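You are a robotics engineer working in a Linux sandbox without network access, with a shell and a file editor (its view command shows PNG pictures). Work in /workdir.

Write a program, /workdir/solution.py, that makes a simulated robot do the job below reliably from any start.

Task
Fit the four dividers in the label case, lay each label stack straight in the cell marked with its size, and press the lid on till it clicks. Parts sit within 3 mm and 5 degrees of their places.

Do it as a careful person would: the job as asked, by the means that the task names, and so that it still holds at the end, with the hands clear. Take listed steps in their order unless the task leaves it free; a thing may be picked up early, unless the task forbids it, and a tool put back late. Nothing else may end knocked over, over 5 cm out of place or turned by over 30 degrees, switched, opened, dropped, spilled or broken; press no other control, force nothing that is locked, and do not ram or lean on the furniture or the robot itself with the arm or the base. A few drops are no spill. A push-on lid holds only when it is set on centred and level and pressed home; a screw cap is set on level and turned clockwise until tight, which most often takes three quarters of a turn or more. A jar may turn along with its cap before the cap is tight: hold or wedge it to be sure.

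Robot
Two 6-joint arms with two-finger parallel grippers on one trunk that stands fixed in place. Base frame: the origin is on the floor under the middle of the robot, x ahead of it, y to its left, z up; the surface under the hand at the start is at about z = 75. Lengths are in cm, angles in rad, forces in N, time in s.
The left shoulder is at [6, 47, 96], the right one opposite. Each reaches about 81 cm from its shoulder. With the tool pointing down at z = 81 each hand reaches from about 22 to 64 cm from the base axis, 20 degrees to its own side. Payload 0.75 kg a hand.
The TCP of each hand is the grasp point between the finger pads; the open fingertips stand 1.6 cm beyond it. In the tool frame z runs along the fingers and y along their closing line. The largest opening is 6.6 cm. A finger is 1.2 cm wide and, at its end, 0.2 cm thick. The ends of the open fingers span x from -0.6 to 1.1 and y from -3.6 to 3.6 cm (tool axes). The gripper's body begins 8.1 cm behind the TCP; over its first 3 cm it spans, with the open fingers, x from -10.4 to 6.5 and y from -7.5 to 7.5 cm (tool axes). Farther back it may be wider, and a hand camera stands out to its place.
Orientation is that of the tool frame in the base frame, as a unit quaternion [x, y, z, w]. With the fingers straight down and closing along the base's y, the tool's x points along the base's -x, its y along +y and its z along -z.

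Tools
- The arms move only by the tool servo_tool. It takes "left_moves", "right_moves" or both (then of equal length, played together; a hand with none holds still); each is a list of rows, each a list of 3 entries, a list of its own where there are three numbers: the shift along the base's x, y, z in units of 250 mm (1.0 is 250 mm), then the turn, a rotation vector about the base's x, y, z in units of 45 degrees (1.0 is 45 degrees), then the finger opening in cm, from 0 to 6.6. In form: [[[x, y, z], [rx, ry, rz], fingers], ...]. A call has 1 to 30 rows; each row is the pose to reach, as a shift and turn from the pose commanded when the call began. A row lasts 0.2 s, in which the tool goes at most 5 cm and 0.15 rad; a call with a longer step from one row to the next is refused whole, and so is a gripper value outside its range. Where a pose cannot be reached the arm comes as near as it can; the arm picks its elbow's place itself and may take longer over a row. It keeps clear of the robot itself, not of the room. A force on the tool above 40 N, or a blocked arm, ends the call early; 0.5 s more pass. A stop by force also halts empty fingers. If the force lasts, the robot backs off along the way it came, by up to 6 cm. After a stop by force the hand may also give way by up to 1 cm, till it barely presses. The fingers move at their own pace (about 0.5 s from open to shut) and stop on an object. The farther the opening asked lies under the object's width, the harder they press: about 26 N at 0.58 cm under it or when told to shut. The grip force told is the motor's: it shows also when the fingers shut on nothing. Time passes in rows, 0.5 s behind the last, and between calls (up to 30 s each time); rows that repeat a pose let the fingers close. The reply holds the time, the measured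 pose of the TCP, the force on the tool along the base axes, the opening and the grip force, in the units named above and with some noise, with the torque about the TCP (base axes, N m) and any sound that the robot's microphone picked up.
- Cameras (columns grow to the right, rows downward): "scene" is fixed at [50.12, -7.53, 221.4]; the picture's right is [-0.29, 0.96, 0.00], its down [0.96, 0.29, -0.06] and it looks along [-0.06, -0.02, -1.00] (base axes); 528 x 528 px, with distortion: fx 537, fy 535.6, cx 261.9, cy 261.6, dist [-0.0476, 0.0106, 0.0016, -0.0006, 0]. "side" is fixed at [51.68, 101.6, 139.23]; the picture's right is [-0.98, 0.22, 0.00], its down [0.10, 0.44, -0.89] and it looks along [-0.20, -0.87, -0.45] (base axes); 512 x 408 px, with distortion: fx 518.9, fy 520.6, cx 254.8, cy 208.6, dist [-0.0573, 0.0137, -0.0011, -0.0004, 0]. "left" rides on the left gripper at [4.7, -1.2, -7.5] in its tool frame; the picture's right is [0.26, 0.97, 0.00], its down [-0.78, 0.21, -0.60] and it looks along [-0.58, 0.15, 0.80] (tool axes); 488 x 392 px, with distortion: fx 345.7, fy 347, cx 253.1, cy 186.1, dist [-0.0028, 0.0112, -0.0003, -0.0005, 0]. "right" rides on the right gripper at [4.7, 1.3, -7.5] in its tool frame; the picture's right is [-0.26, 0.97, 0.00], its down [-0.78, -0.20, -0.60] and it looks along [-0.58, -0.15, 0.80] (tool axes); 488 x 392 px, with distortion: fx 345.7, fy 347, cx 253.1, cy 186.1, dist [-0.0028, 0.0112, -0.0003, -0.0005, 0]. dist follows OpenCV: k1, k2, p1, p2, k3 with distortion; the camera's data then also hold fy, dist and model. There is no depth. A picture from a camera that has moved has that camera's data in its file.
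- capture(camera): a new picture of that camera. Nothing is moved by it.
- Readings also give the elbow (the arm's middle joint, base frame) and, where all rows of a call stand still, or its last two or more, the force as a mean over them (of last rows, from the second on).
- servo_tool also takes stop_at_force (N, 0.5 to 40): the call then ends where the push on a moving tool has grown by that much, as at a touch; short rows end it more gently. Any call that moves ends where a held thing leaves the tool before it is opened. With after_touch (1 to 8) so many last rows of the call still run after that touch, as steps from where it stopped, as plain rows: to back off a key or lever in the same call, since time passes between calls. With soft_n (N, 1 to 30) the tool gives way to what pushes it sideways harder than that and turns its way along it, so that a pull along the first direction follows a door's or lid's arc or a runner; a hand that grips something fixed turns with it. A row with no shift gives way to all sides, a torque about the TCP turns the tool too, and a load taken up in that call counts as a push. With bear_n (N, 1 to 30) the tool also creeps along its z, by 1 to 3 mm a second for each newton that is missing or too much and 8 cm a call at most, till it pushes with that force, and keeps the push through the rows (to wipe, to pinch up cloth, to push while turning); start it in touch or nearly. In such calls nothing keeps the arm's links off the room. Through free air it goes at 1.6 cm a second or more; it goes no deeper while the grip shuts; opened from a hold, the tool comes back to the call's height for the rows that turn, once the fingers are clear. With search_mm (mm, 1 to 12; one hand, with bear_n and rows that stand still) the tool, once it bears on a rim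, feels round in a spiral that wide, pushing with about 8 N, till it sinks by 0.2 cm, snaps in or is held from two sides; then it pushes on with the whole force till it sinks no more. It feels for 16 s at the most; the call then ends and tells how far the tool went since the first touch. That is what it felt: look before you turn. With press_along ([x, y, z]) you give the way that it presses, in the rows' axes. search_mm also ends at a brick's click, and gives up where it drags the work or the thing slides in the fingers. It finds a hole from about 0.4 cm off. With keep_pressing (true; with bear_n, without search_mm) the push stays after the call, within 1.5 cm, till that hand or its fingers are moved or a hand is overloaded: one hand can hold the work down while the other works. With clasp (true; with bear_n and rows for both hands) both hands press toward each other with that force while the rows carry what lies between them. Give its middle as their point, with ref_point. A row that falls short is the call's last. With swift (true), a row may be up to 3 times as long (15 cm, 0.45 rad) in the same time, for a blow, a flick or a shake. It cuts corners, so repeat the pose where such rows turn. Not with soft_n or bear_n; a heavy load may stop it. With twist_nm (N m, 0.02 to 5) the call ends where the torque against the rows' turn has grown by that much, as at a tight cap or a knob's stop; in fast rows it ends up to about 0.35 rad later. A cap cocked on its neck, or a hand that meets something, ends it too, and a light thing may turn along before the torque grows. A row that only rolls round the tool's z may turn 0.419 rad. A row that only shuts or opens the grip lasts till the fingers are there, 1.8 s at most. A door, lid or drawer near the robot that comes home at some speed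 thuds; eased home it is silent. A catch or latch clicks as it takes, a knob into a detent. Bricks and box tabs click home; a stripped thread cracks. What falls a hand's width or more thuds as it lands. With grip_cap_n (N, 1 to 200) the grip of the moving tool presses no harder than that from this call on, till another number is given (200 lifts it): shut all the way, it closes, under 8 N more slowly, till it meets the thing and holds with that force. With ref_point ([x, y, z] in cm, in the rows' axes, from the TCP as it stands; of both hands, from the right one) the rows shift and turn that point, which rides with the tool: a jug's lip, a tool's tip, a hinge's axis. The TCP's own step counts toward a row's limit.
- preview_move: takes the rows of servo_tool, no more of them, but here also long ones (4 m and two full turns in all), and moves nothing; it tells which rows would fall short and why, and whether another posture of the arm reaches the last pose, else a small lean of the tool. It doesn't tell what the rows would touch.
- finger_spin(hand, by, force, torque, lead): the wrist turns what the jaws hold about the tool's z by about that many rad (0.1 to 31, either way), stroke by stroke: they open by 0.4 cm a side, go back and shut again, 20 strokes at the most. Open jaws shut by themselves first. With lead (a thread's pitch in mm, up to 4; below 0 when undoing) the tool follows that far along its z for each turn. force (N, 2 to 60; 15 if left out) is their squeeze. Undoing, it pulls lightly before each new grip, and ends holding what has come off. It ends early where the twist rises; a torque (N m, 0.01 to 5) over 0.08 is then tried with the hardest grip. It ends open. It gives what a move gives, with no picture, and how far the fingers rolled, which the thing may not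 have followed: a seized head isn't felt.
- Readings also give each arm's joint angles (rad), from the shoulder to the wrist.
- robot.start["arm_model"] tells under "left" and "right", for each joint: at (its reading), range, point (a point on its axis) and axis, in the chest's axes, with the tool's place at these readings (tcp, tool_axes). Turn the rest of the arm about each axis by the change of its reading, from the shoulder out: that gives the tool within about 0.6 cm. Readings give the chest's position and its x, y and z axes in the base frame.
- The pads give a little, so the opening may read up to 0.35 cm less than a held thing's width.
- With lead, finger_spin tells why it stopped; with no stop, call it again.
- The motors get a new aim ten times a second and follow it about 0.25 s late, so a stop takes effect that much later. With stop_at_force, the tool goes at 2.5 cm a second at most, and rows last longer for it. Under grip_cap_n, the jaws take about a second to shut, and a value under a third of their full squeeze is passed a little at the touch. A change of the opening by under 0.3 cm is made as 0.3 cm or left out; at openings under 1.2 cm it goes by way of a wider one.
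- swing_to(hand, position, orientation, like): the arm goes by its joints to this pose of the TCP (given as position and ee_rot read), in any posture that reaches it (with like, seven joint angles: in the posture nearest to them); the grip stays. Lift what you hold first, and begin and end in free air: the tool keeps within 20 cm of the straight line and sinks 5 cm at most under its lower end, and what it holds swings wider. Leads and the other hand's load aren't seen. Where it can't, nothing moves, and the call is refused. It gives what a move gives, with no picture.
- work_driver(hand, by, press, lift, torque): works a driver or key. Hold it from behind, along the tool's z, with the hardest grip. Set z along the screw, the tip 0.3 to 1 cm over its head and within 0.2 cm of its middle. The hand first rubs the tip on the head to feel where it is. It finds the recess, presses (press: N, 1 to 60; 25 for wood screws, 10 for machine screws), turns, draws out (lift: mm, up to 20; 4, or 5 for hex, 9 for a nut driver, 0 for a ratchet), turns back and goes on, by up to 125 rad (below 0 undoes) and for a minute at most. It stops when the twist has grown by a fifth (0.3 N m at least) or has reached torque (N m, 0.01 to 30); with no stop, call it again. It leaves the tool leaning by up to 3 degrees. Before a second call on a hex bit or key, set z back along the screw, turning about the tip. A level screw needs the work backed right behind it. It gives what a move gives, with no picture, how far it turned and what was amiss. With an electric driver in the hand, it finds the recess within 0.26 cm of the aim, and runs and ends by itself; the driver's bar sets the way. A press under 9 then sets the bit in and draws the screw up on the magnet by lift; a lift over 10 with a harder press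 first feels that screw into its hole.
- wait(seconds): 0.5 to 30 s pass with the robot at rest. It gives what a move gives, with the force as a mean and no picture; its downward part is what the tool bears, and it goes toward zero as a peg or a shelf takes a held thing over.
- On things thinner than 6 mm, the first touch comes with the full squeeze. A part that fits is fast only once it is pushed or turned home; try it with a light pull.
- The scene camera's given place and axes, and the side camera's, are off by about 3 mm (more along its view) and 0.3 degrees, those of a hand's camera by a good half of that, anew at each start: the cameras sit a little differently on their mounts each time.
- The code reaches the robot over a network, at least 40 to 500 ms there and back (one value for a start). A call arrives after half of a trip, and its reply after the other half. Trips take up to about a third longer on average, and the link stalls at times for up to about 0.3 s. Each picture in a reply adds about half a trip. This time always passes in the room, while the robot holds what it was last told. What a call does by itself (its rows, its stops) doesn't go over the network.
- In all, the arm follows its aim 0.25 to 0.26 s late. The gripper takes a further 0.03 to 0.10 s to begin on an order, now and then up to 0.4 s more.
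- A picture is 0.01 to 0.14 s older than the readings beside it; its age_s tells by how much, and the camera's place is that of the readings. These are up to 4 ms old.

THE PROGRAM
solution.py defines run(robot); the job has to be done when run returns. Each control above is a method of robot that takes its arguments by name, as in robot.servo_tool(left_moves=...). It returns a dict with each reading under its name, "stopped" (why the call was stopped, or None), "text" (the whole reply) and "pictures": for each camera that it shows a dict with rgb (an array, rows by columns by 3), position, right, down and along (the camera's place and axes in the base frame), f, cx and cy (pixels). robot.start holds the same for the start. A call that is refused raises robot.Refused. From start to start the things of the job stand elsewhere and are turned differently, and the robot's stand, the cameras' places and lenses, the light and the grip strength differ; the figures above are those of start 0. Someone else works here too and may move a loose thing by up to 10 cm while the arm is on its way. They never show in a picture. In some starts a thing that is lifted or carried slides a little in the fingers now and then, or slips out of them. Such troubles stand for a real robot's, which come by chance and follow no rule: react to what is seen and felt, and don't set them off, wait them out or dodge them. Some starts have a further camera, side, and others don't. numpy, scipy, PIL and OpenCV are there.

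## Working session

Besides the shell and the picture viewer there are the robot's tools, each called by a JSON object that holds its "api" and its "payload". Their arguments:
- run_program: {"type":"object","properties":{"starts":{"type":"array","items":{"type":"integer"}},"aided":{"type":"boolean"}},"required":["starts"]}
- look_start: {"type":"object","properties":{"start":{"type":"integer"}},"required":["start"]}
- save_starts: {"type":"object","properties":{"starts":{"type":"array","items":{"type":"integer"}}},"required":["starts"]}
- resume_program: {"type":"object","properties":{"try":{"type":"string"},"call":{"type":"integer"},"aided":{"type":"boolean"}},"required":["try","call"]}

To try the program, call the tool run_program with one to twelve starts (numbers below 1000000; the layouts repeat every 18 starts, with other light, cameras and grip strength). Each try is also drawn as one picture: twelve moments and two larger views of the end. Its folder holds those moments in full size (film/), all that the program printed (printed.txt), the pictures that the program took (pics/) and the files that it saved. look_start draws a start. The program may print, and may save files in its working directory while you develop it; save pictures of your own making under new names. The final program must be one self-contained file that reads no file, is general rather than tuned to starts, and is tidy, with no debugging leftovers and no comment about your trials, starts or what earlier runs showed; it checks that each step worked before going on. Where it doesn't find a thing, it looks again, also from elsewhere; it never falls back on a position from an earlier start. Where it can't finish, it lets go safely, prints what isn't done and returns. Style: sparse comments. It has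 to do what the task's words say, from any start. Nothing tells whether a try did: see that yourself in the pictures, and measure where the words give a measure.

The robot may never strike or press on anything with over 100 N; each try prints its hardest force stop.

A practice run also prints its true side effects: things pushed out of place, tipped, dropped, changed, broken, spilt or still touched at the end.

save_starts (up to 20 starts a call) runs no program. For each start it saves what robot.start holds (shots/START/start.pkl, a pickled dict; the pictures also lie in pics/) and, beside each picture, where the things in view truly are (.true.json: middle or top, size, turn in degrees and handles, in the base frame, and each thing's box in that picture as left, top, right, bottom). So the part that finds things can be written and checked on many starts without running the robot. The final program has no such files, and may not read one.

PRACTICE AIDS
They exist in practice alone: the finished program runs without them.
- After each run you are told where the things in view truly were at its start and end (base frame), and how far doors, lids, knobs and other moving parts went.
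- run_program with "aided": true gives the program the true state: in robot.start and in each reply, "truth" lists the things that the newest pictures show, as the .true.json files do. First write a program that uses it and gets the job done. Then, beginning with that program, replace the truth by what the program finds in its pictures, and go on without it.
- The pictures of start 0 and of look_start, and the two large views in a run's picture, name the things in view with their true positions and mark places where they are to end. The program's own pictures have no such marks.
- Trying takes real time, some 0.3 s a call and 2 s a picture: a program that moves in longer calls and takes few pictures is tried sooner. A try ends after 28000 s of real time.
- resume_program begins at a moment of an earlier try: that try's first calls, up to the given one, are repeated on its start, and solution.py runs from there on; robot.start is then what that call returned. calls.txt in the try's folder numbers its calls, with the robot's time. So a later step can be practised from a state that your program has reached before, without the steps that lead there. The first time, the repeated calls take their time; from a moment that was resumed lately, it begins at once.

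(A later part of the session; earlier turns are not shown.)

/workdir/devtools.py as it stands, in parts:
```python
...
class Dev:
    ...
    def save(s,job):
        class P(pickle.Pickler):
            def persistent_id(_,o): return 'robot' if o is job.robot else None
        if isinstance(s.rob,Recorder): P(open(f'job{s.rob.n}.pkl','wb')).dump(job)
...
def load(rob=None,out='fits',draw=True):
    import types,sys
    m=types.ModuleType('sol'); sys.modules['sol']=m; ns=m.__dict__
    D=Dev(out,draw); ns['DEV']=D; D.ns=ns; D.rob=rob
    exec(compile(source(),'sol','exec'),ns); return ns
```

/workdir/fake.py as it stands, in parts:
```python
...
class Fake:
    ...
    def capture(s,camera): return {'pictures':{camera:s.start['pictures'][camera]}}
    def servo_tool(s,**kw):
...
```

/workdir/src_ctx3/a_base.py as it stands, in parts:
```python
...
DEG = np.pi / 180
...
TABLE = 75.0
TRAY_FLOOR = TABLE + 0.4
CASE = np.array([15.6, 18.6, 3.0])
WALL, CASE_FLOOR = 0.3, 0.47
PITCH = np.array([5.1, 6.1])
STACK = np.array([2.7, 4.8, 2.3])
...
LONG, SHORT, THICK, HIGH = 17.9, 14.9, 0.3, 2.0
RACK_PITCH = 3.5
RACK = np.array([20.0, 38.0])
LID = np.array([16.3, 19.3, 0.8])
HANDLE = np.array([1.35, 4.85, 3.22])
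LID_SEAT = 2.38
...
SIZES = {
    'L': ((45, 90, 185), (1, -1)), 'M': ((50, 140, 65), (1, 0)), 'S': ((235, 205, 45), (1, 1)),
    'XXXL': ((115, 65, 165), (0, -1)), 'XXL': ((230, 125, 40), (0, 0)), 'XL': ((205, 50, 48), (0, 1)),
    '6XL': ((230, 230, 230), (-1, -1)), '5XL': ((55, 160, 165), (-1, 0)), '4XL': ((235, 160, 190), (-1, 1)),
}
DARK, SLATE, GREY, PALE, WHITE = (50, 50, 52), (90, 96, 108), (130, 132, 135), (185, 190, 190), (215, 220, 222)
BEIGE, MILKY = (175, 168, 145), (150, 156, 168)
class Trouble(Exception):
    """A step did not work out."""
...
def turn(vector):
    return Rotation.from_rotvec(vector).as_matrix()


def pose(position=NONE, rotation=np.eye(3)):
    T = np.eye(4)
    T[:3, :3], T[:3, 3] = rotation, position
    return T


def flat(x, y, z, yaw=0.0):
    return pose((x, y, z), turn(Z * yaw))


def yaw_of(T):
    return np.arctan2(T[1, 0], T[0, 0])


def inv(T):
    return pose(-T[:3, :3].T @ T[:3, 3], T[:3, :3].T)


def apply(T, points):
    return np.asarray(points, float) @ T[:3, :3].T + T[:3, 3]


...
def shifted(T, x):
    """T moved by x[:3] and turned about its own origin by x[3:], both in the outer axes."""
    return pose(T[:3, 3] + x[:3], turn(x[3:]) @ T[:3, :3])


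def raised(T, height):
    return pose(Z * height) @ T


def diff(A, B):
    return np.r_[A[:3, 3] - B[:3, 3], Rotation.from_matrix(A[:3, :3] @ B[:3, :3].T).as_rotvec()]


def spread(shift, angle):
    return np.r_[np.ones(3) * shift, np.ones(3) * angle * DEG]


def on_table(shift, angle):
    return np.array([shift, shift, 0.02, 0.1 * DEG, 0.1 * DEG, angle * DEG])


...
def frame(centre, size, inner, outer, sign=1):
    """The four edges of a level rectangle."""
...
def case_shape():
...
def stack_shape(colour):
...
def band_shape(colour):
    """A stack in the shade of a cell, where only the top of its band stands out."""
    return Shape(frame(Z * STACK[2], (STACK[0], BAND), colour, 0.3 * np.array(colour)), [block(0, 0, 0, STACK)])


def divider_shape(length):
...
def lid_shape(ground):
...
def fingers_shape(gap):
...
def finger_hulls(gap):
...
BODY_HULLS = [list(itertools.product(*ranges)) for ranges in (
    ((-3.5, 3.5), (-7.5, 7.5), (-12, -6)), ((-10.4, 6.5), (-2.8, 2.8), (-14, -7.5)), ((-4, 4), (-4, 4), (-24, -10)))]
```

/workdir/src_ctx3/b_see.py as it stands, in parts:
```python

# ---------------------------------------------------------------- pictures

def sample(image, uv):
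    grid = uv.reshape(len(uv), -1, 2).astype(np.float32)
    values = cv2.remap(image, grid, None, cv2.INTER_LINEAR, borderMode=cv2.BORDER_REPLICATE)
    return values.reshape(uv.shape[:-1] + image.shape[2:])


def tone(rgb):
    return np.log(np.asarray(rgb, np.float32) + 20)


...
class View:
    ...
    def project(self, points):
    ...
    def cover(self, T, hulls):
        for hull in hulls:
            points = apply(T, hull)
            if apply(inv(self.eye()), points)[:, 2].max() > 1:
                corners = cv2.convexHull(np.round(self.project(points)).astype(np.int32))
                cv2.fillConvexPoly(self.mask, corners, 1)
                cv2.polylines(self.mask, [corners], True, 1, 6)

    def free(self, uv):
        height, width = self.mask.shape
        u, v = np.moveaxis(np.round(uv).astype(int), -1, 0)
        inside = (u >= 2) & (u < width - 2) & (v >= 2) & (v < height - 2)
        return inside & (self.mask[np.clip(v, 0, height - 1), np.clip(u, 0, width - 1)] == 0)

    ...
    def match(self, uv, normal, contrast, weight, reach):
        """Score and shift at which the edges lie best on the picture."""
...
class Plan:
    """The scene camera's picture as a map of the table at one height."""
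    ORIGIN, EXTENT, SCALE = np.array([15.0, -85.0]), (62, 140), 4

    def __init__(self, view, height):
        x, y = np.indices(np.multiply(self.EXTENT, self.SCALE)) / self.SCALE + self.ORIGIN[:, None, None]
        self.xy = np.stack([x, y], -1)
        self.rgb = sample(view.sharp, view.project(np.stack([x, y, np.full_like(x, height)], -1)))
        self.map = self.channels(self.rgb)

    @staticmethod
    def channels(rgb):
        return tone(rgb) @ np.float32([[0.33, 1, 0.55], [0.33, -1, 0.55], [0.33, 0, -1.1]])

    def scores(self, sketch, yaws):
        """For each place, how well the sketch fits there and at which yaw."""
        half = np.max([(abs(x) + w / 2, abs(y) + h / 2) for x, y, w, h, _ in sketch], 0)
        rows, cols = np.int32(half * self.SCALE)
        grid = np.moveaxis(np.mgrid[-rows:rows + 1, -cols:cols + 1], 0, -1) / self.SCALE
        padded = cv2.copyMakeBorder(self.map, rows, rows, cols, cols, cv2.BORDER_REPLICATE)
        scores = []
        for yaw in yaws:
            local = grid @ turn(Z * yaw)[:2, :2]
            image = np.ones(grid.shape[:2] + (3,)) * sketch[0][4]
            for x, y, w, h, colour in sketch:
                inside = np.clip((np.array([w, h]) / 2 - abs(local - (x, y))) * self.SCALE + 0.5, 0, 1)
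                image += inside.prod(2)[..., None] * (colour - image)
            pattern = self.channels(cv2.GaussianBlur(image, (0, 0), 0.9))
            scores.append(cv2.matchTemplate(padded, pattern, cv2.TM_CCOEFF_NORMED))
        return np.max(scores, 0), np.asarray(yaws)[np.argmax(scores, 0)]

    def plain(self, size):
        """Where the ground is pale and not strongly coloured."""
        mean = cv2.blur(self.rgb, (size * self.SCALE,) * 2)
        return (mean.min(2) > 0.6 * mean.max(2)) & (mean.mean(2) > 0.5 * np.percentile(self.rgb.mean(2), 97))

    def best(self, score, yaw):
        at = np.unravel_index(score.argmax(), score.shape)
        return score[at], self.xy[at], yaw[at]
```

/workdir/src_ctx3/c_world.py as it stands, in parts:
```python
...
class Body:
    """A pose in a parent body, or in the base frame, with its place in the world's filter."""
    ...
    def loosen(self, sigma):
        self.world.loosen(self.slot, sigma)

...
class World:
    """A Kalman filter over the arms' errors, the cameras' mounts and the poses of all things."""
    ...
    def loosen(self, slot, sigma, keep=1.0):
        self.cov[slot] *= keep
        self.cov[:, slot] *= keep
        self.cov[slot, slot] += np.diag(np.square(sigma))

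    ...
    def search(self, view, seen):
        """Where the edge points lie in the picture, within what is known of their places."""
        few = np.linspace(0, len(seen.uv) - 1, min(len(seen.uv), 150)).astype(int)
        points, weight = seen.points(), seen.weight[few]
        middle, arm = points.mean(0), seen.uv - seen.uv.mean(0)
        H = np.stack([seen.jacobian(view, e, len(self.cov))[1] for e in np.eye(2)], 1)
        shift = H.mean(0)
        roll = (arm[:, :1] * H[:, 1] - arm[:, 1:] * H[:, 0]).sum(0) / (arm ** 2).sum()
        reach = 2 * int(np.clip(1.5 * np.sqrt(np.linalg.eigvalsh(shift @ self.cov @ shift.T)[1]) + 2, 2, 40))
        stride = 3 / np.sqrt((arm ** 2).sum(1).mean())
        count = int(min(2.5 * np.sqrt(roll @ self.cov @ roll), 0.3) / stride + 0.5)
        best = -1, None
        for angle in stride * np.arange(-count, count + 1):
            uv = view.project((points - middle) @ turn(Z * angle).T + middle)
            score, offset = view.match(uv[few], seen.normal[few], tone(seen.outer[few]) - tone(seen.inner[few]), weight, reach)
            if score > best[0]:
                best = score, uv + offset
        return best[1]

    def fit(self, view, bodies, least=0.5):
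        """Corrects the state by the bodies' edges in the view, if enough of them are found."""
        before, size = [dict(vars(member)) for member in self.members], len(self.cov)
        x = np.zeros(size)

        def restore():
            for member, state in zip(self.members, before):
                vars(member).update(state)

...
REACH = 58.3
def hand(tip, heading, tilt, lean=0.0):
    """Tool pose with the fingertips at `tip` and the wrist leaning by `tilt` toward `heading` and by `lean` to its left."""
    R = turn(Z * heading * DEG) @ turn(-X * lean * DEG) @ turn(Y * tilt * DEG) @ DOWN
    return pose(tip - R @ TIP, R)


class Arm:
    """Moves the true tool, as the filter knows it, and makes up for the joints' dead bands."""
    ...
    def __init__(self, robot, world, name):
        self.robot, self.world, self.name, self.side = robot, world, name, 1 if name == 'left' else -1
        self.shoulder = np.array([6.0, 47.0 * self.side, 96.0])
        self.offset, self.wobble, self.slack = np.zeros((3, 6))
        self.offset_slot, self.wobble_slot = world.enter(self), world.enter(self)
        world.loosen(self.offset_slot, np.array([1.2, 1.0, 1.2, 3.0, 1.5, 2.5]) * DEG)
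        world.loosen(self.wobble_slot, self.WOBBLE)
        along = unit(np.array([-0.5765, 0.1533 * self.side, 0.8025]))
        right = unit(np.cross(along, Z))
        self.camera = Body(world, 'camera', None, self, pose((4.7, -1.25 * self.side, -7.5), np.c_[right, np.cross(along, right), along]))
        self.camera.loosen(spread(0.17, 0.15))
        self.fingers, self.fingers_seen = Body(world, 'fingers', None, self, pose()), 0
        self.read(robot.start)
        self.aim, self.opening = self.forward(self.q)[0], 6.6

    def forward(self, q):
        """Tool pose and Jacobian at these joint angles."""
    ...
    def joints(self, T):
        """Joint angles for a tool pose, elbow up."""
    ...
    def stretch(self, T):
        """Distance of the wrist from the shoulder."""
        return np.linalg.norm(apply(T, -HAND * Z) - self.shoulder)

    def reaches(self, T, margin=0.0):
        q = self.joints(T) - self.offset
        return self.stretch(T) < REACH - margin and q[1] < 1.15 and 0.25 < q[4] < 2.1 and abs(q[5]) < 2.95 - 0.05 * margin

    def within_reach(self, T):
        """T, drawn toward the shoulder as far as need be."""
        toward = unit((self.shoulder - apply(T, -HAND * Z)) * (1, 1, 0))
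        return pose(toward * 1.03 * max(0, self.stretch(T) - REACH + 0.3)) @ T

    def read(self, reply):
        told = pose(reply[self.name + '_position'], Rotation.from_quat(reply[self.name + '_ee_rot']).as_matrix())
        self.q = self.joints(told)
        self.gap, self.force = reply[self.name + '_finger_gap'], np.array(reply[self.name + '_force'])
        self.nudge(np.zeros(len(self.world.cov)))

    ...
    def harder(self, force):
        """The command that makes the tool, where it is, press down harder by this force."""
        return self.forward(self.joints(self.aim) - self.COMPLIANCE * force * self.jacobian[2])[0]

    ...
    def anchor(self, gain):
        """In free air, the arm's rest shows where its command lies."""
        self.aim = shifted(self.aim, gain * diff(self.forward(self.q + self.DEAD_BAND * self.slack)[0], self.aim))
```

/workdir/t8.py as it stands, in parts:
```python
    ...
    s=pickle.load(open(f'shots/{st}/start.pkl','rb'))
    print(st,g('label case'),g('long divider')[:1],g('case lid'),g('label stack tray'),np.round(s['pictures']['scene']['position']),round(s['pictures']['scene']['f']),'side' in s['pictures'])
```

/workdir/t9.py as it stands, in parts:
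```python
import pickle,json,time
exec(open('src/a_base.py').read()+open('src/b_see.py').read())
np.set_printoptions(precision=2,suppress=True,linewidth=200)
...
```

```bash
cd /workdir && export OMP_NUM_THREADS=1; python3 - <<'E'
import re
p='src/c_world.py'; s=open(p).read()
old=s[s.index("        shift = H.mean(0)\n"):s.index("    def fit(self, view")]
new='''        shift, radius = H.mean(0), np.sqrt((arm ** 2).sum(1).mean())
        reach = 2 * int(np.clip(1.5 * np.sqrt(np.linalg.eigvalsh(shift @ self.cov @ shift.T)[1]) + 2, 2, 40))
        contrast = tone(seen.outer[few]) - tone(seen.inner[few])

        def steps(flow):
            slope = np.einsum('ni,nik->k', flow, H) / (arm ** 2).sum()
            count = int(min(2.5 * np.sqrt(slope @ self.cov @ slope), 0.3) * radius / 3 + 0.5)
            return 3 / radius * np.arange(-count, count + 1)

        def trial(angle, zoom):
            uv = view.project((1 + zoom) * (points - middle) @ turn(Z * angle).T + middle)
            score, offset = view.match(uv[few], seen.normal[few], contrast, weight, reach)
            return score, angle, zoom, uv + offset

        angle = max(trial(angle, 0) for angle in steps(arm[:, ::-1] * (-1, 1)))[1]
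        return max(trial(angle, zoom) for zoom in steps(arm))[3]

'''
s=s.replace(old,new)
s=s.replace("        self.aim, self.opening = self.forward(self.q)[0], 6.6\n","        self.aim, self.opening, self.load = self.forward(self.q)[0], 6.6, None\n")
open(p,'w').write(s)
p='src/a_base.py'; s=open(p).read()
s=s.replace("RACK = np.array([20.0, 38.0])\n","RACK, TRAY = np.array([20.0, 38.0]), np.array([20.0, 26.0])\n")
open(p,'w').write(s)
p='src/b_see.py'; s=open(p).read()
s=s.replace('''    """The scene camera's picture as a map of the table at one height."""''','''    """A picture from above as a map of the table at one height."""''')
s=s.replace('''        self.rgb = sample(view.sharp, view.project(np.stack([x, y, np.full_like(x, height)], -1)))
        self.map = self.channels(self.rgb)
''','''        uv = view.project(np.stack([x, y, np.full_like(x, height)], -1))
        self.rgb, self.shown = sample(view.sharp, uv), view.free(uv)
        self.map = self.channels(self.rgb)
''')
s=s.replace("        return np.max(scores, 0), np.asarray","        return np.max(scores, 0) * self.shown, np.asarray")
s=s.replace('''    def best(self''','''    def inside(self, T, size):
        return (abs((self.xy - T[:2, 3]) @ T[:2, :2]) < size[:2] / 2).all(2)

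    def best(self''')
open(p,'w').write(s)
E
cat > src/d_job.py <<'E'


# ---------------------------------------------------------------- the job

class Job:
    def __init__(self, robot):
        self.robot, self.world = robot, World()
        self.left, self.right = self.arms = [Arm(robot, self.world, name) for name in ('left', 'right')]
        self.case = Body(self.world, 'case', case_shape())
        self.lid = Body(self.world, 'lid', lid_shape(BEIGE))
        self.stacks = [Body(self.world, size, stack_shape(colour)) for size, (colour, _) in SIZES.items()]
        self.dividers = [Body(self.world, 'long divider' if n == LONG else 'short divider', divider_shape(n)) for n in (LONG, SHORT) * 2]
        self.todo = self.dividers[::2] + self.dividers[1::2] + self.stacks + [self.lid]
        self.rack = self.tray = None
        self.snapped = False

    # ---- moving

    def play(self, aims, pause=0, **options):
        """Commands each arm's list of poses; tells why it stopped early, if it did."""
        count = max(map(len, aims.values())) + pause
        aims = {arm: rows + rows[-1:] * (count - len(rows)) for arm, rows in aims.items()}
        for first in range(0, count, 30):
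            moves = {arm.name + '_moves': [arm.row(aim) for aim in rows[first:first + 30]] for arm, rows in aims.items()}
            reply = self.robot.servo_tool(**moves, **options)
            self.snapped |= 'snap' in reply['text'] or 'click' in reply['text']
            DEV.reply = reply  #DEV
            for arm in self.arms:
                arm.read(reply)
            for arm, rows in aims.items():
                arm.aim = rows[first:first + 30][-1]
            if reply['stopped']:
                for arm in aims:
                    arm.anchor(1.0)
                return reply['stopped']

    def move(self, ways, pace=4.2, touching=False, **options):
        """Takes each arm through its list of tool poses."""
        aims = {arm: arm.plan(targets, pace) if targets else [arm.aim] for arm, targets in ways.items()}
        stopped = self.play(aims, **options)
        DEV.move(locals())  #DEV
        for arm in self.arms:
            if arm.load and arm.gap < 0.4 * arm.load.width:
                thing, arm.load = arm.load, None
                thing.put(thing.pose, thing.play)
                raise Trouble('it left the fingers')
        if stopped:
            raise Trouble(stopped)
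        if not touching:
            for arm in ways:
                arm.anchor(1.0 if len(aims[arm]) > 3 else 0.6)

    def go(self, arm, *targets, **options):
        self.move({arm: targets}, **options)

    def press(self, arm, force):
        """Bears down in steps till the arm feels this force or something snaps home."""
        for _ in range(4 + int(force / 3)):
            lack = force - np.linalg.norm(arm.force)
            if lack < 1.5 or self.snapped or self.play({arm: [arm.harder(min(0.8 * lack, 4))]}, pause=1):
                break
            DEV.say('  press', arm.force, arm.pose[:3, 3], self.snapped)  #DEV

    def settle(self, arm, target, shift, angle, tries=3):
        """Corrects the tool's pose till it lies within these limits, given along and across the fingers and in height."""
        level = turn(Z * yaw_of(target))
        for _ in range(tries):
            miss = diff(target, arm.pose)
            if (abs(miss[:3] @ level) < shift).all() and np.linalg.norm(miss[3:]) < angle * DEG:
                break
            self.go(arm, target, pace=2.0)

    def grip(self, arm, opening, **options):
        arm.opening = opening
        self.go(arm, touching=True, pause=1, **options)

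    def lift(self, arm, height=3.0, pace=1.0):
        self.go(arm, arm.within_reach(raised(arm.pose, height)), pace=pace)

    def over(self, arm, target, height=TABLE + 11):
        """A way to the target that crosses the things at a safe height."""
        if np.linalg.norm(diff(target, arm.pose)[:2]) < 2:
            return [target]
        return [arm.within_reach(raised(T, height - T[2, 3])) for T in (arm.pose, target) if T[2, 3] < height - 0.5] + [target]

    def aside(self, arm):
        """A waiting pose clear of the other arm's work."""
        return hand((34, self.case.pose[1, 3] + 9 + 30 * arm.side, 90), 90 * arm.side, 20)

    def approach(self, arm, target):
        other = self.right if arm is self.left else self.left
        self.move({arm: self.over(arm, arm.within_reach(target)), other: self.over(other, self.aside(other))})

    def park(self):
        self.move({arm: self.over(arm, hand((12, 22 * arm.side, 98), 90 * arm.side, 0), TABLE + 18) for arm in self.arms})

    # ---- looking

    def view(self, arm):
        view = View(self.robot.capture(camera=arm.name)['pictures'][arm.name], arm.camera)
        if arm.gap > 6 and arm.fingers_seen < 3:
            arm.fingers.shape = fingers_shape(arm.gap)
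            arm.fingers_seen += self.world.fit(view, [arm.fingers], least=0.55)
        for other in self.arms:
            view.cover(other.pose, finger_hulls(other.gap) + (BODY_HULLS if other is not arm else []))
        return view

    def spot(self, view, *bodies, least=0.5):
        """Fits things, allowing for a push or a slide since they were last seen."""
        for share in (0.07, 1):
            for body in bodies:
                body.loosen(share * body.play)
            if self.world.fit(view, bodies, least):
                return True
        return False

    def aim_camera(self, arm, point, bearing, elevation, distance):
        """Tool pose whose camera sees the point from that side, just ahead of the open fingers."""
        away = turn(Z * bearing * DEG) @ turn(-Y * elevation * DEG) @ X
        right = turn(Z * bearing * DEG) @ -Y
        R = np.c_[right, np.cross(-away, right), -away] @ turn(-X * 7 * DEG)
        return arm.within_reach(pose(point + distance * away, R) @ inv(arm.camera.local))

    def watch_pose(self, bearing):
        return self.aim_camera(self.left, apply(self.case.pose, 2 * Z), bearing, 38, 30)

    def overviews(self, bodies, closer):
        """Pictures from above: the scene camera's, and the hands' from over where the things were and along the table."""
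        known = [body.pose[:3, 3] for body in bodies if body.local is not None]
        places = [None] + known[:1] + [np.array([42, y, TABLE]) for y in (15, -10, -40)]
        for place in places[1:] + places[:1] if closer else places:
            self.park()
            if place is None:
                yield View(self.robot.capture(camera='scene')['pictures']['scene'])
            else:
                arm = self.left if place[1] > 0 else self.right
                self.go(arm, self.aim_camera(arm, place, 90 * arm.side, 80, 36))
                yield self.view(arm)

    def survey(self, bodies, closer=False):
        """Finds things anew, looking from elsewhere for those that do not show."""
        for view in self.overviews(bodies, closer):
            found = self.find_case(view, bodies) + self.find_lid(view, bodies) + self.find_dividers(view, bodies)
            found += self.find_stacks(view, [stack for stack in self.stacks if stack in bodies])
            bodies = [body for body in bodies if body not in found]
            if not bodies:
                return
        raise Trouble('not found: ' + ', '.join(body.name for body in bodies))

    def floor(self, xy):
        """Height of the ground at a place."""
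        trays = [(T, size) for T, size in ((self.rack, RACK), (self.tray, TRAY)) if T is not None]
        on_tray = self.tray is None or any((abs((xy - T[:2, 3]) @ T[:2, :2]) < size / 2).all() for T, size in trays)
        return TRAY_FLOOR if on_tray else TABLE

    def find_case(self, view, wanted):
        if self.case not in wanted:
            return []
        plan = Plan(view, TABLE + CASE_FLOOR)
        score, xy, yaw = plan.best(*plan.scores(self.case.shape.sketch, YAWS))
        DEV.say('case', score, xy, yaw / DEG)  #DEV
        if score < 0.4:
            return []
        self.case.put(flat(*xy, TABLE, yaw), on_table(0.5, 2))
        return [self.case]

    def find_lid(self, view, wanted):
        if self.lid not in wanted:
            return []
        plan = Plan(view, TRAY_FLOOR + HANDLE[2] - 0.5)
        scores, turns = plan.scores(self.lid.shape.sketch, YAWS)
        score, xy, yaw = plan.best(scores * plan.plain(10), turns)
        DEV.say('lid', score, xy, yaw / DEG)  #DEV
        if score < 0.5:
            return []
        self.lid.put(flat(*xy, self.floor(xy), yaw), on_table(0.6, 3))
        return [self.lid]

    def find_dividers(self, view, wanted):
        slots = {divider: RACK[1] / 2 - (k + 1) * RACK_PITCH for k, divider in enumerate(self.dividers) if divider in wanted}
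        if not slots:
            return []
        plan = Plan(view, TRAY_FLOOR + 0.5 * HIGH)
        sketch = [(0, 0, *(RACK + 3), DARK), (0, 0, *RACK, BEIGE)] + [(0, y, SHORT, 0.4, GREY) for y in slots.values()]
        score, xy, yaw = plan.best(*plan.scores(sketch, YAWS / 2))
        DEV.say('rack', score, xy, yaw / DEG)  #DEV
        if score < 0.4:
            return []
        self.rack = flat(*xy, TRAY_FLOOR, yaw)
        for divider, y in slots.items():
            divider.put(self.rack @ pose(y * Y), on_table(0.45, 1.5))
        return list(slots)

    def find_stacks(self, view, stacks):
        if not stacks or self.case.local is None:
            return []
        plan = Plan(view, TRAY_FLOOR + STACK[2] - 0.2)
        hue = cv2.blur(plan.map, (9, 9))[..., 1:]
        hue -= np.median(hue[(abs(hue).max(2) < 0.2) & plan.plain(2)], 0)
        light = tone(plan.rgb).max(2)
        ends = cv2.erode(cv2.blur(light, (1, 7)), np.ones((1, 3)))
        ends = np.maximum(np.roll(ends, 8, 1), np.roll(ends, -8, 1))
        banded = cv2.dilate(np.clip((cv2.blur(light, (9, 7)) - ends) / 0.3, 0, 1), np.ones((3, 3)))
        banded *= ~plan.inside(self.case.pose, CASE)
        maps = []
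        for stack in stacks:
            scores, turns = plan.scores(stack.shape.sketch, YAWS[::2])
            want = 0.62 * plan.channels(SIZES[stack.name][0])[1:]
            maps.append((scores * banded / (1 + ((hue - want) ** 2).sum(2) / (0.12 + 0.25 * np.linalg.norm(want)) ** 2), turns))
        middle = np.median([plan.best(*m)[1] for m in maps], 0) if self.tray is None else self.tray[:2, 3]
        merit = np.array([scores * (np.linalg.norm(plan.xy - middle, axis=2) < 24) for scores, _ in maps])
        found = []
        while merit.max() > 0.15:
            k = merit.max((1, 2)).argmax()
            score, xy, yaw = plan.best(merit[k], maps[k][1])
            merit[k], merit[:, np.linalg.norm(plan.xy - xy, axis=2) < 2.6] = -1, -1
            stacks[k].put(flat(*xy, self.floor(xy), yaw), on_table(0.5, 5))
            found.append(stacks[k])
            DEV.say(stacks[k].name, score, xy, yaw / DEG)  #DEV
        return found

    def calibrate(self, case):
        """Learns the arms' errors from the case, seen from two sides."""
        seen = []
        for near, heading, tilt, bearing in (((0, -1, 12), -90, 33, 125), ((-6, -2, 8), -35, 10, 90)):
            above = self.right.within_reach(hand(case.pose[:3, 3] + near, heading, tilt))
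            self.move({self.right: [above], self.left: [self.watch_pose(bearing)]})
            seen.append([self.spot(self.view(arm), case, least=0.6) for arm in (self.right, self.left)])
        if not np.any(seen, 0).all():
            raise Trouble('it is not in sight')
E
cat > src/e_steps.py <<'E'

    # ---- taking and letting go

    def clasp(self, arm, thing, grasp, opening, company, squeeze=200):
        """Grips the thing with the tool at `grasp` in its frame."""
        def above(height):
            return arm.within_reach(raised(thing.pose @ grasp, height))

        arm.opening = 6.6
        self.approach(arm, above(6))
        if not self.spot(self.view(arm), *company, least=0.4):
            raise Trouble('it is not where it was')
        self.go(arm, above(2.5), pace=1.5)
        self.spot(self.view(arm), thing)
        DEV.true(self, thing, 'pick')  #DEV
        arm.opening = opening
        self.go(arm, above(1.6), pace=1.5, pause=1)
        self.settle(arm, above(1.6), (0.3, 0.2, 0.3), 1.0)
        self.go(arm, above(0), pace=1.0)
        self.settle(arm, above(0), (0.2, 0.12, 0.15), 1.0)
        self.grip(arm, 0, grip_cap_n=squeeze)
        if not 0.4 * thing.width < arm.gap < thing.width + 0.5:
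            raise Trouble('it is not between the fingers')

    def take(self, arm, thing, grasp, opening, company, squeeze=200):
        self.clasp(arm, thing, grasp, opening, company, squeeze)
        closing = abs(grasp[:3, 1]).round()
        slide = diff(inv(thing.pose) @ arm.pose, grasp) * np.r_[1 - closing, closing]
        arm.load, thing.play = thing, np.r_[0.6 * (1 - closing) + 0.04, (5 * closing + 0.7) * DEG]
        thing.put(arm.pose @ inv(shifted(grasp, slide)), 0.3 * thing.play + spread(0.02, 0.2), arm)
        self.lift(arm)

    def release(self, arm, opening, parent=None):
        thing, arm.load = arm.load, None
        thing.put(thing.pose, spread(0.1, 0.5), parent)
        thing.play = on_table(0.5, 3)
        self.grip(arm, opening)
        self.lift(arm)

    def carry_to(self, thing, place):
        """Tool pose that brings the held thing to this place in the case's frame."""
        return self.case.pose @ place @ inv(thing.local)

    def misfit(self, thing, place):
        """Shift and turn of the thing from its place in the case, in the place's axes."""
        return diff(inv(self.case.pose @ place) @ thing.pose, pose())

    def watch(self, thing, place):
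        """Measures the case with both hands' cameras and the thing with the left one."""
        case_seen = thing is not self.lid and self.spot(self.view(self.right), self.case, least=0.6)
        view = self.view(self.left)
        if not (self.spot(view, self.case, least=0.6) or case_seen):
            raise Trouble('the case is not where it was')
        seen = self.spot(view, thing, least=0.45)
        DEV.true(self, thing, 'rel', place)  #DEV
        return seen

    # ---- case

    def draw_case(self, case):
        """Draws the case nearer by its near wall where the far cells lie out of reach."""
        def reached(shift):
            cells = [pose(-shift * X) @ case.pose @ self.cell(stack) for stack in self.stacks if stack in self.todo]
            return all(self.plan_stack(self.right, cell, cell)[0] < 50 for cell in cells)

        way = next((shift for shift in np.arange(0, 15, 0.5) if reached(shift)), 15)
        DEV.say('draw', way)  #DEV
        if way:
            arm, grasp = self.right, hand(np.array([(WALL - CASE[0]) / 2, 0, CASE[2] - 0.7]), -90, 10)
            self.clasp(arm, case, grasp, 1.4, [case], squeeze=14)
            start = arm.pose
            self.go(arm, pose(-(way + 0.5) * X) @ start, pace=0.5, touching=True)
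            case.put(pose(diff(arm.pose, start)[:3] * (1, 1, 0)) @ case.pose, on_table(0.3, 2))
            self.grip(arm, 1.2)
            self.lift(arm)
            arm.opening = 6.6
            self.lift(arm, 5, 3)
            if not self.spot(self.view(arm), case, least=0.6):
                raise Trouble('it is not in sight')

    # ---- dividers

    def plan_divider(self, divider, seat):
        options = []
        for heading, flip, tilt in itertools.product((0, 180), (0, np.pi), range(-20, 31, 5)):
            grasp, place = hand(0.5 * Z, heading, tilt), seat @ flat(0, 0, 0, flip)
            pick, put = divider.pose @ grasp, self.case.pose @ place @ grasp
            if put[1, 0] > -0.5 and all(self.right.reaches(raised(T, h), 1) for T in (pick, put) for h in (0, 5)):
                options.append((abs(tilt - 15) + 4 * abs(self.right.joints(pick) - self.right.joints(put))[5], grasp, place))
        if not options:
            raise Trouble('it or its place is out of reach')
        return min(options, key=lambda option: option[0])[1:]

    def fit_divider(self, divider):
        arm, length = self.right, divider.shape.boxes[0][1][0]
        if not arm.load:
            row = 1 if self.dividers.index(divider) < 2 else -1
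            seat = flat(row * PITCH[0] / 2, 0, CASE_FLOOR, np.pi / 2) if length == LONG else flat(0, row * PITCH[1] / 2, CASE_FLOOR)
            grasp, divider.seat = self.plan_divider(divider, seat)
            self.take(arm, divider, grasp, 2.0, [d for d in self.dividers if not d.parent])
        seat, side = divider.seat, np.sign(divider.local[0, 0])
        rim, slope = CASE[2] - CASE_FLOOR, 0.9 / length

        def at(gap, height, pitch=0.0, across=0.0):
            corner = side * length / 2 * X
            return self.carry_to(divider, seat @ pose(corner + (-side * gap, across, height), turn(Y * side * pitch)) @ pose(-corner))

        self.move({arm: self.over(arm, at(0, rim + 3)), self.left: [self.watch_pose(125 if length == LONG else 90)]})
        self.watch(divider, seat)
        for across in (0, 0, 0.15, -0.15):
            self.go(arm, at(0.25, rim + 0.5, slope), pace=1.0)
            self.watch(divider, seat)
            self.settle(arm, at(0.25, rim + 0.5, slope), (0.1, 0.15, 0.15), 0.6)
            self.go(arm, at(0.25, rim - 0.4, slope), pace=0.6)
            self.go(arm, at(-0.15, rim - 0.4, slope), pace=0.3, touching=True)
            self.go(arm, at(-0.1, rim - 0.35), pace=0.3, touching=True)
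            self.watch(divider, seat)
            self.settle(arm, at(0, rim - 0.35, 0, across), (0.3, 0.07, 0.15), 0.5, 4)
            DEV.say('  entry', self.misfit(divider, seat) / spread(1, 1))  #DEV
            self.go(arm, at(0, 1.0, 0, across), pace=0.5, touching=True)
            if self.misfit(divider, seat)[2] < 1.45:
                self.go(arm, at(0, -0.15), pace=0.5, touching=True)
                self.snapped = False
                self.press(arm, 12)
                self.watch(divider, seat)
                off = self.misfit(divider, seat)
                if off[2] + abs(off[4]) * length / 2 < 0.4:
                    break
            DEV.say('stuck', self.misfit(divider, seat) / spread(1, 1))  #DEV
            self.go(arm, at(0, rim + 0.8), pace=0.8)
        else:
            raise Trouble('it does not go in')
        self.go(arm, arm.pose, touching=True)
        self.release(arm, 1.3, self.case)
        divider.play = spread(0.2, 1)
        self.watch(divider, seat)
        DEV.true(self, divider, 'placed', seat)  #DEV
        divider.put(self.case.pose @ seat, spread(0.03, 0.2), self.case)

    # ---- stacks

    def cell(self, stack):
        return flat(*PITCH * SIZES[stack.name][1], CASE_FLOOR)

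    def plan_stack(self, arm, source, goal, rough=False):
        """Cost and grasp for moving a stack; a rough grasp may be a little askew."""
        options = [(np.inf, None)]
        skews = range(0, 16, 5) if rough else [0]
        for tilt, lean, skew in itertools.product((10, 15, 20, 25, 30, 35), skews, skews):
            grasp = hand((STACK[2] - 0.7) * Z, (90 + skew) * arm.side, tilt, lean * arm.side)
            room = REACH - max(arm.stretch(raised(T @ grasp, h)) for T in (source, goal) for h in (0, 3))
            if room > 0.3 and all(arm.reaches(T @ grasp) for T in (source, goal)):
                options.append((tilt + 3 * lean + 4 * skew + 15 * max(0, 2 - room), grasp))
        return min(options, key=lambda option: option[0])

    def pass_on(self, stack):
        """The left hand sets the stack down where the right one reaches it."""
        arm, options = self.left, []
        for yaw in range(0, -36, -5):
            goal = flat(*self.relay, TRAY_FLOOR, yaw * DEG)
            cost, grasp = self.plan_stack(arm, stack.pose, goal, rough=True)
            options.append((cost + self.plan_stack(self.right, goal, self.case.pose @ self.cell(stack))[0] - 0.3 * yaw, goal, grasp))
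        cost, goal, grasp = min(options, key=lambda option: option[0])
        if cost == np.inf:
            raise Trouble('it is out of reach')
        self.take(arm, stack, grasp, 3.8, [stack], squeeze=14)
        self.go(arm, *self.over(arm, raised(goal, 3) @ inv(stack.local), TABLE + 8.5))
        self.spot(self.view(arm), stack)
        self.set_down(arm, goal)

    def set_down(self, arm, place):
        thing = arm.load
        self.go(arm, raised(place, -0.1) @ inv(thing.local), pace=1.0, touching=True)
        if thing.pose[2, 3] > place[2, 3] + 0.8:
            raise Trouble('something is in its way')
        self.release(arm, min(thing.width + 1.3, 6.6))
        thing.put(flat(*thing.pose[:2, 3], place[2, 3], yaw_of(thing.pose)), on_table(0.3, 4))

    def fetch_stack(self, stack):
        goal = self.case.pose @ self.cell(stack)
        if all(self.plan_stack(arm, stack.pose, goal)[1] is None for arm in self.arms):
            self.pass_on(stack)
        arm = min(self.arms, key=lambda arm: self.plan_stack(arm, stack.pose, goal)[0])
        grasp = self.plan_stack(arm, stack.pose, goal)[1]
        if grasp is None:
            raise Trouble('it is out of reach')
        if stack.parent:
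            self.take(arm, stack, raised(grasp, self.clearance(stack, grasp).clip(0, 0.25)), 3.3, [stack], squeeze=14)
        else:
            self.take(arm, stack, grasp, 3.8, [stack], squeeze=14)

    def clearance(self, stack, tool):
        """Height from which a stack is let go; beside a wall, tilted fingers have no room to go deeper."""
        tilt = np.arccos(-tool[2, 2]) / DEG
        return np.interp(tilt * abs(SIZES[stack.name][1][0]), (10, 15, 35), (-0.1, 0, 0.46))

    def lay_stack(self, stack):
        cell, colour = self.cell(stack), SIZES[stack.name][0]
        if stack.parent not in self.arms:
            self.fetch_stack(stack)
        arm, stack.shape = stack.parent, stack_shape(colour)
        self.go(arm, *self.over(arm, arm.within_reach(self.carry_to(stack, raised(cell, 5.5))), TABLE + 8.5))
        for height in (3.0, 1.1):
            view = self.view(arm)
            if not self.spot(view, self.case, least=0.6) and height > 2:
                raise Trouble('the case is not where it was')
            self.spot(view, stack)
            DEV.true(self, stack, 'rel', cell)  #DEV
            self.go(arm, self.carry_to(stack, raised(cell, height)), pace=1.0)
            self.settle(arm, self.carry_to(stack, raised(cell, height)), (0.2, 0.2, 0.3), 1.5)
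        height = self.clearance(stack, arm.pose)
        self.go(arm, self.carry_to(stack, raised(cell, max(height, 0.2))), pace=0.6)
        self.settle(arm, self.carry_to(stack, raised(cell, max(height, 0.15))), (0.1, 0.1, 0.2), 1.2)
        if height < 0.05:
            self.go(arm, self.carry_to(stack, raised(cell, height)), pace=0.6, touching=True)
        off = self.misfit(stack, cell)
        DEV.say('  down', off / spread(1, 1), height)  #DEV
        if off[2] > height + 0.6:
            raise Trouble('something is in its way')
        self.release(arm, arm.gap + 0.4, self.case)
        stack.shape = band_shape(colour)
        stack.put(self.case.pose @ cell @ flat(*off[:2], 0, off[5]), on_table(0.15, 2), self.case)
        arm.opening = 6.6
        self.lift(arm, 3, 4)
        view = self.view(arm)
        self.spot(view, self.case, least=0.6)
        if not self.spot(view, stack):
            raise Trouble('it does not show in its cell')
        DEV.true(self, stack, 'placed', cell)  #DEV
        off = self.misfit(stack, cell)
        if np.hypot(*off[:2]) > 0.24 or abs(off[5]) > 3.5 * DEG:
            raise Trouble('it lies askew')

    # ---- lid

    def close_lid(self, lid):
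        arm, seat = self.right, flat(0, 0, LID_SEAT)
        if not arm.load:
            grasps = [hand((LID[2] + 0.35) * Z, -90, tilt) for tilt in range(0, 31, 5)]
            grasps = [g for g in grasps if all(arm.reaches(raised(T @ g, 4), 1) for T in (lid.pose, self.case.pose @ seat))]
            if not grasps:
                raise Trouble('it is out of reach')
            lid.shape = lid_shape(BEIGE)
            self.take(arm, lid, grasps[0], 3.5, [lid])
        lid.shape, self.left.opening, self.snapped = lid_shape(DARK), 6.6, False
        self.move({arm: self.over(arm, self.carry_to(lid, raised(seat, 4.5)), TABLE + 10), self.left: [self.watch_pose(125)]})
        self.watch(lid, seat)
        self.move({arm: [self.carry_to(lid, raised(seat, 2))], self.left: [self.watch_pose(90)]})
        for _ in range(3):
            self.watch(lid, seat)
            self.settle(arm, self.carry_to(lid, raised(seat, 1.0)), (0.08, 0.08, 0.2), 0.5, 4)
            self.watch(lid, seat)
            self.settle(arm, self.carry_to(lid, raised(seat, 0.9)), (0.08, 0.08, 0.2), 0.5)
            self.go(arm, self.carry_to(lid, raised(seat, 0.1)), pace=0.4, touching=True)
            self.press(arm, 36)
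            if not self.snapped:
                self.play({arm: [arm.harder(12)]}, pause=2)
            DEV.say('snapped', self.snapped, arm.force, self.misfit(lid, seat) / spread(1, 1))  #DEV
            if self.snapped:
                break
            self.lift(arm, 1.5)
        else:
            raise Trouble('it does not click')
        self.go(arm, arm.pose, touching=True)
        self.release(arm, 3.5, self.case)
        DEV.true(self, lid, 'placed', seat)  #DEV

    # ---- the whole job

    def regroup(self, thing, closer):
        """Backs off and finds the case and what is loose anew."""
        for arm in self.arms:
            if arm.pose[2, 3] < TABLE + 7:
                if not arm.load:
                    self.grip(arm, min(arm.gap + 0.4, 6.6))
                self.lift(arm, 4)
        kind = next((group for group in (self.dividers, self.stacks) if thing in group), [thing])
        self.survey([body for body in {*kind, self.case} if not body.parent], closer)

    def attempt(self, step, thing):
        for count in range(6):
            DEV.say('==', thing.name, count); DEV.save(self)  #DEV
            try:
                if count:
                    self.regroup(thing, closer=count % 3 == 0)
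                return step(thing)
            except Trouble as trouble:
                print(f'{thing.name}: {trouble}')
                DEV.trouble(self, thing)  #DEV
        raise Trouble(f'gave up on the {thing.name}')

    def work(self):
        if self.case.local is None:  #DEV
         self.survey([self.case] + self.todo)
         places = np.array([stack.pose[:2, 3] for stack in self.stacks])
         self.tray, self.relay = flat(*places.mean(0), TRAY_FLOOR), places[places.sum(1).argmin()] - 0.5
         self.attempt(self.calibrate, self.case)
        while self.todo:
            thing, step = self.todo[0], self.close_lid
            if thing in self.dividers:
                step = self.fit_divider
            elif thing in self.stacks:
                thing, step = min(self.todo[:-1], key=lambda stack: np.linalg.norm(stack.pose[:2, 3] - self.relay)), self.lay_stack
            if not self.right.load and not self.left.load:  #DEV
             self.attempt(self.draw_case, self.case)
            self.attempt(step, thing)
            self.todo.remove(thing)


def run(robot):
    job = Job(robot)
    try:
        job.work()
    except (Trouble, robot.Refused) as trouble:
        print(f'{trouble}; not done: ' + ', '.join(thing.name for thing in job.todo))
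    job.park()
E
```

```text
(no output)
```

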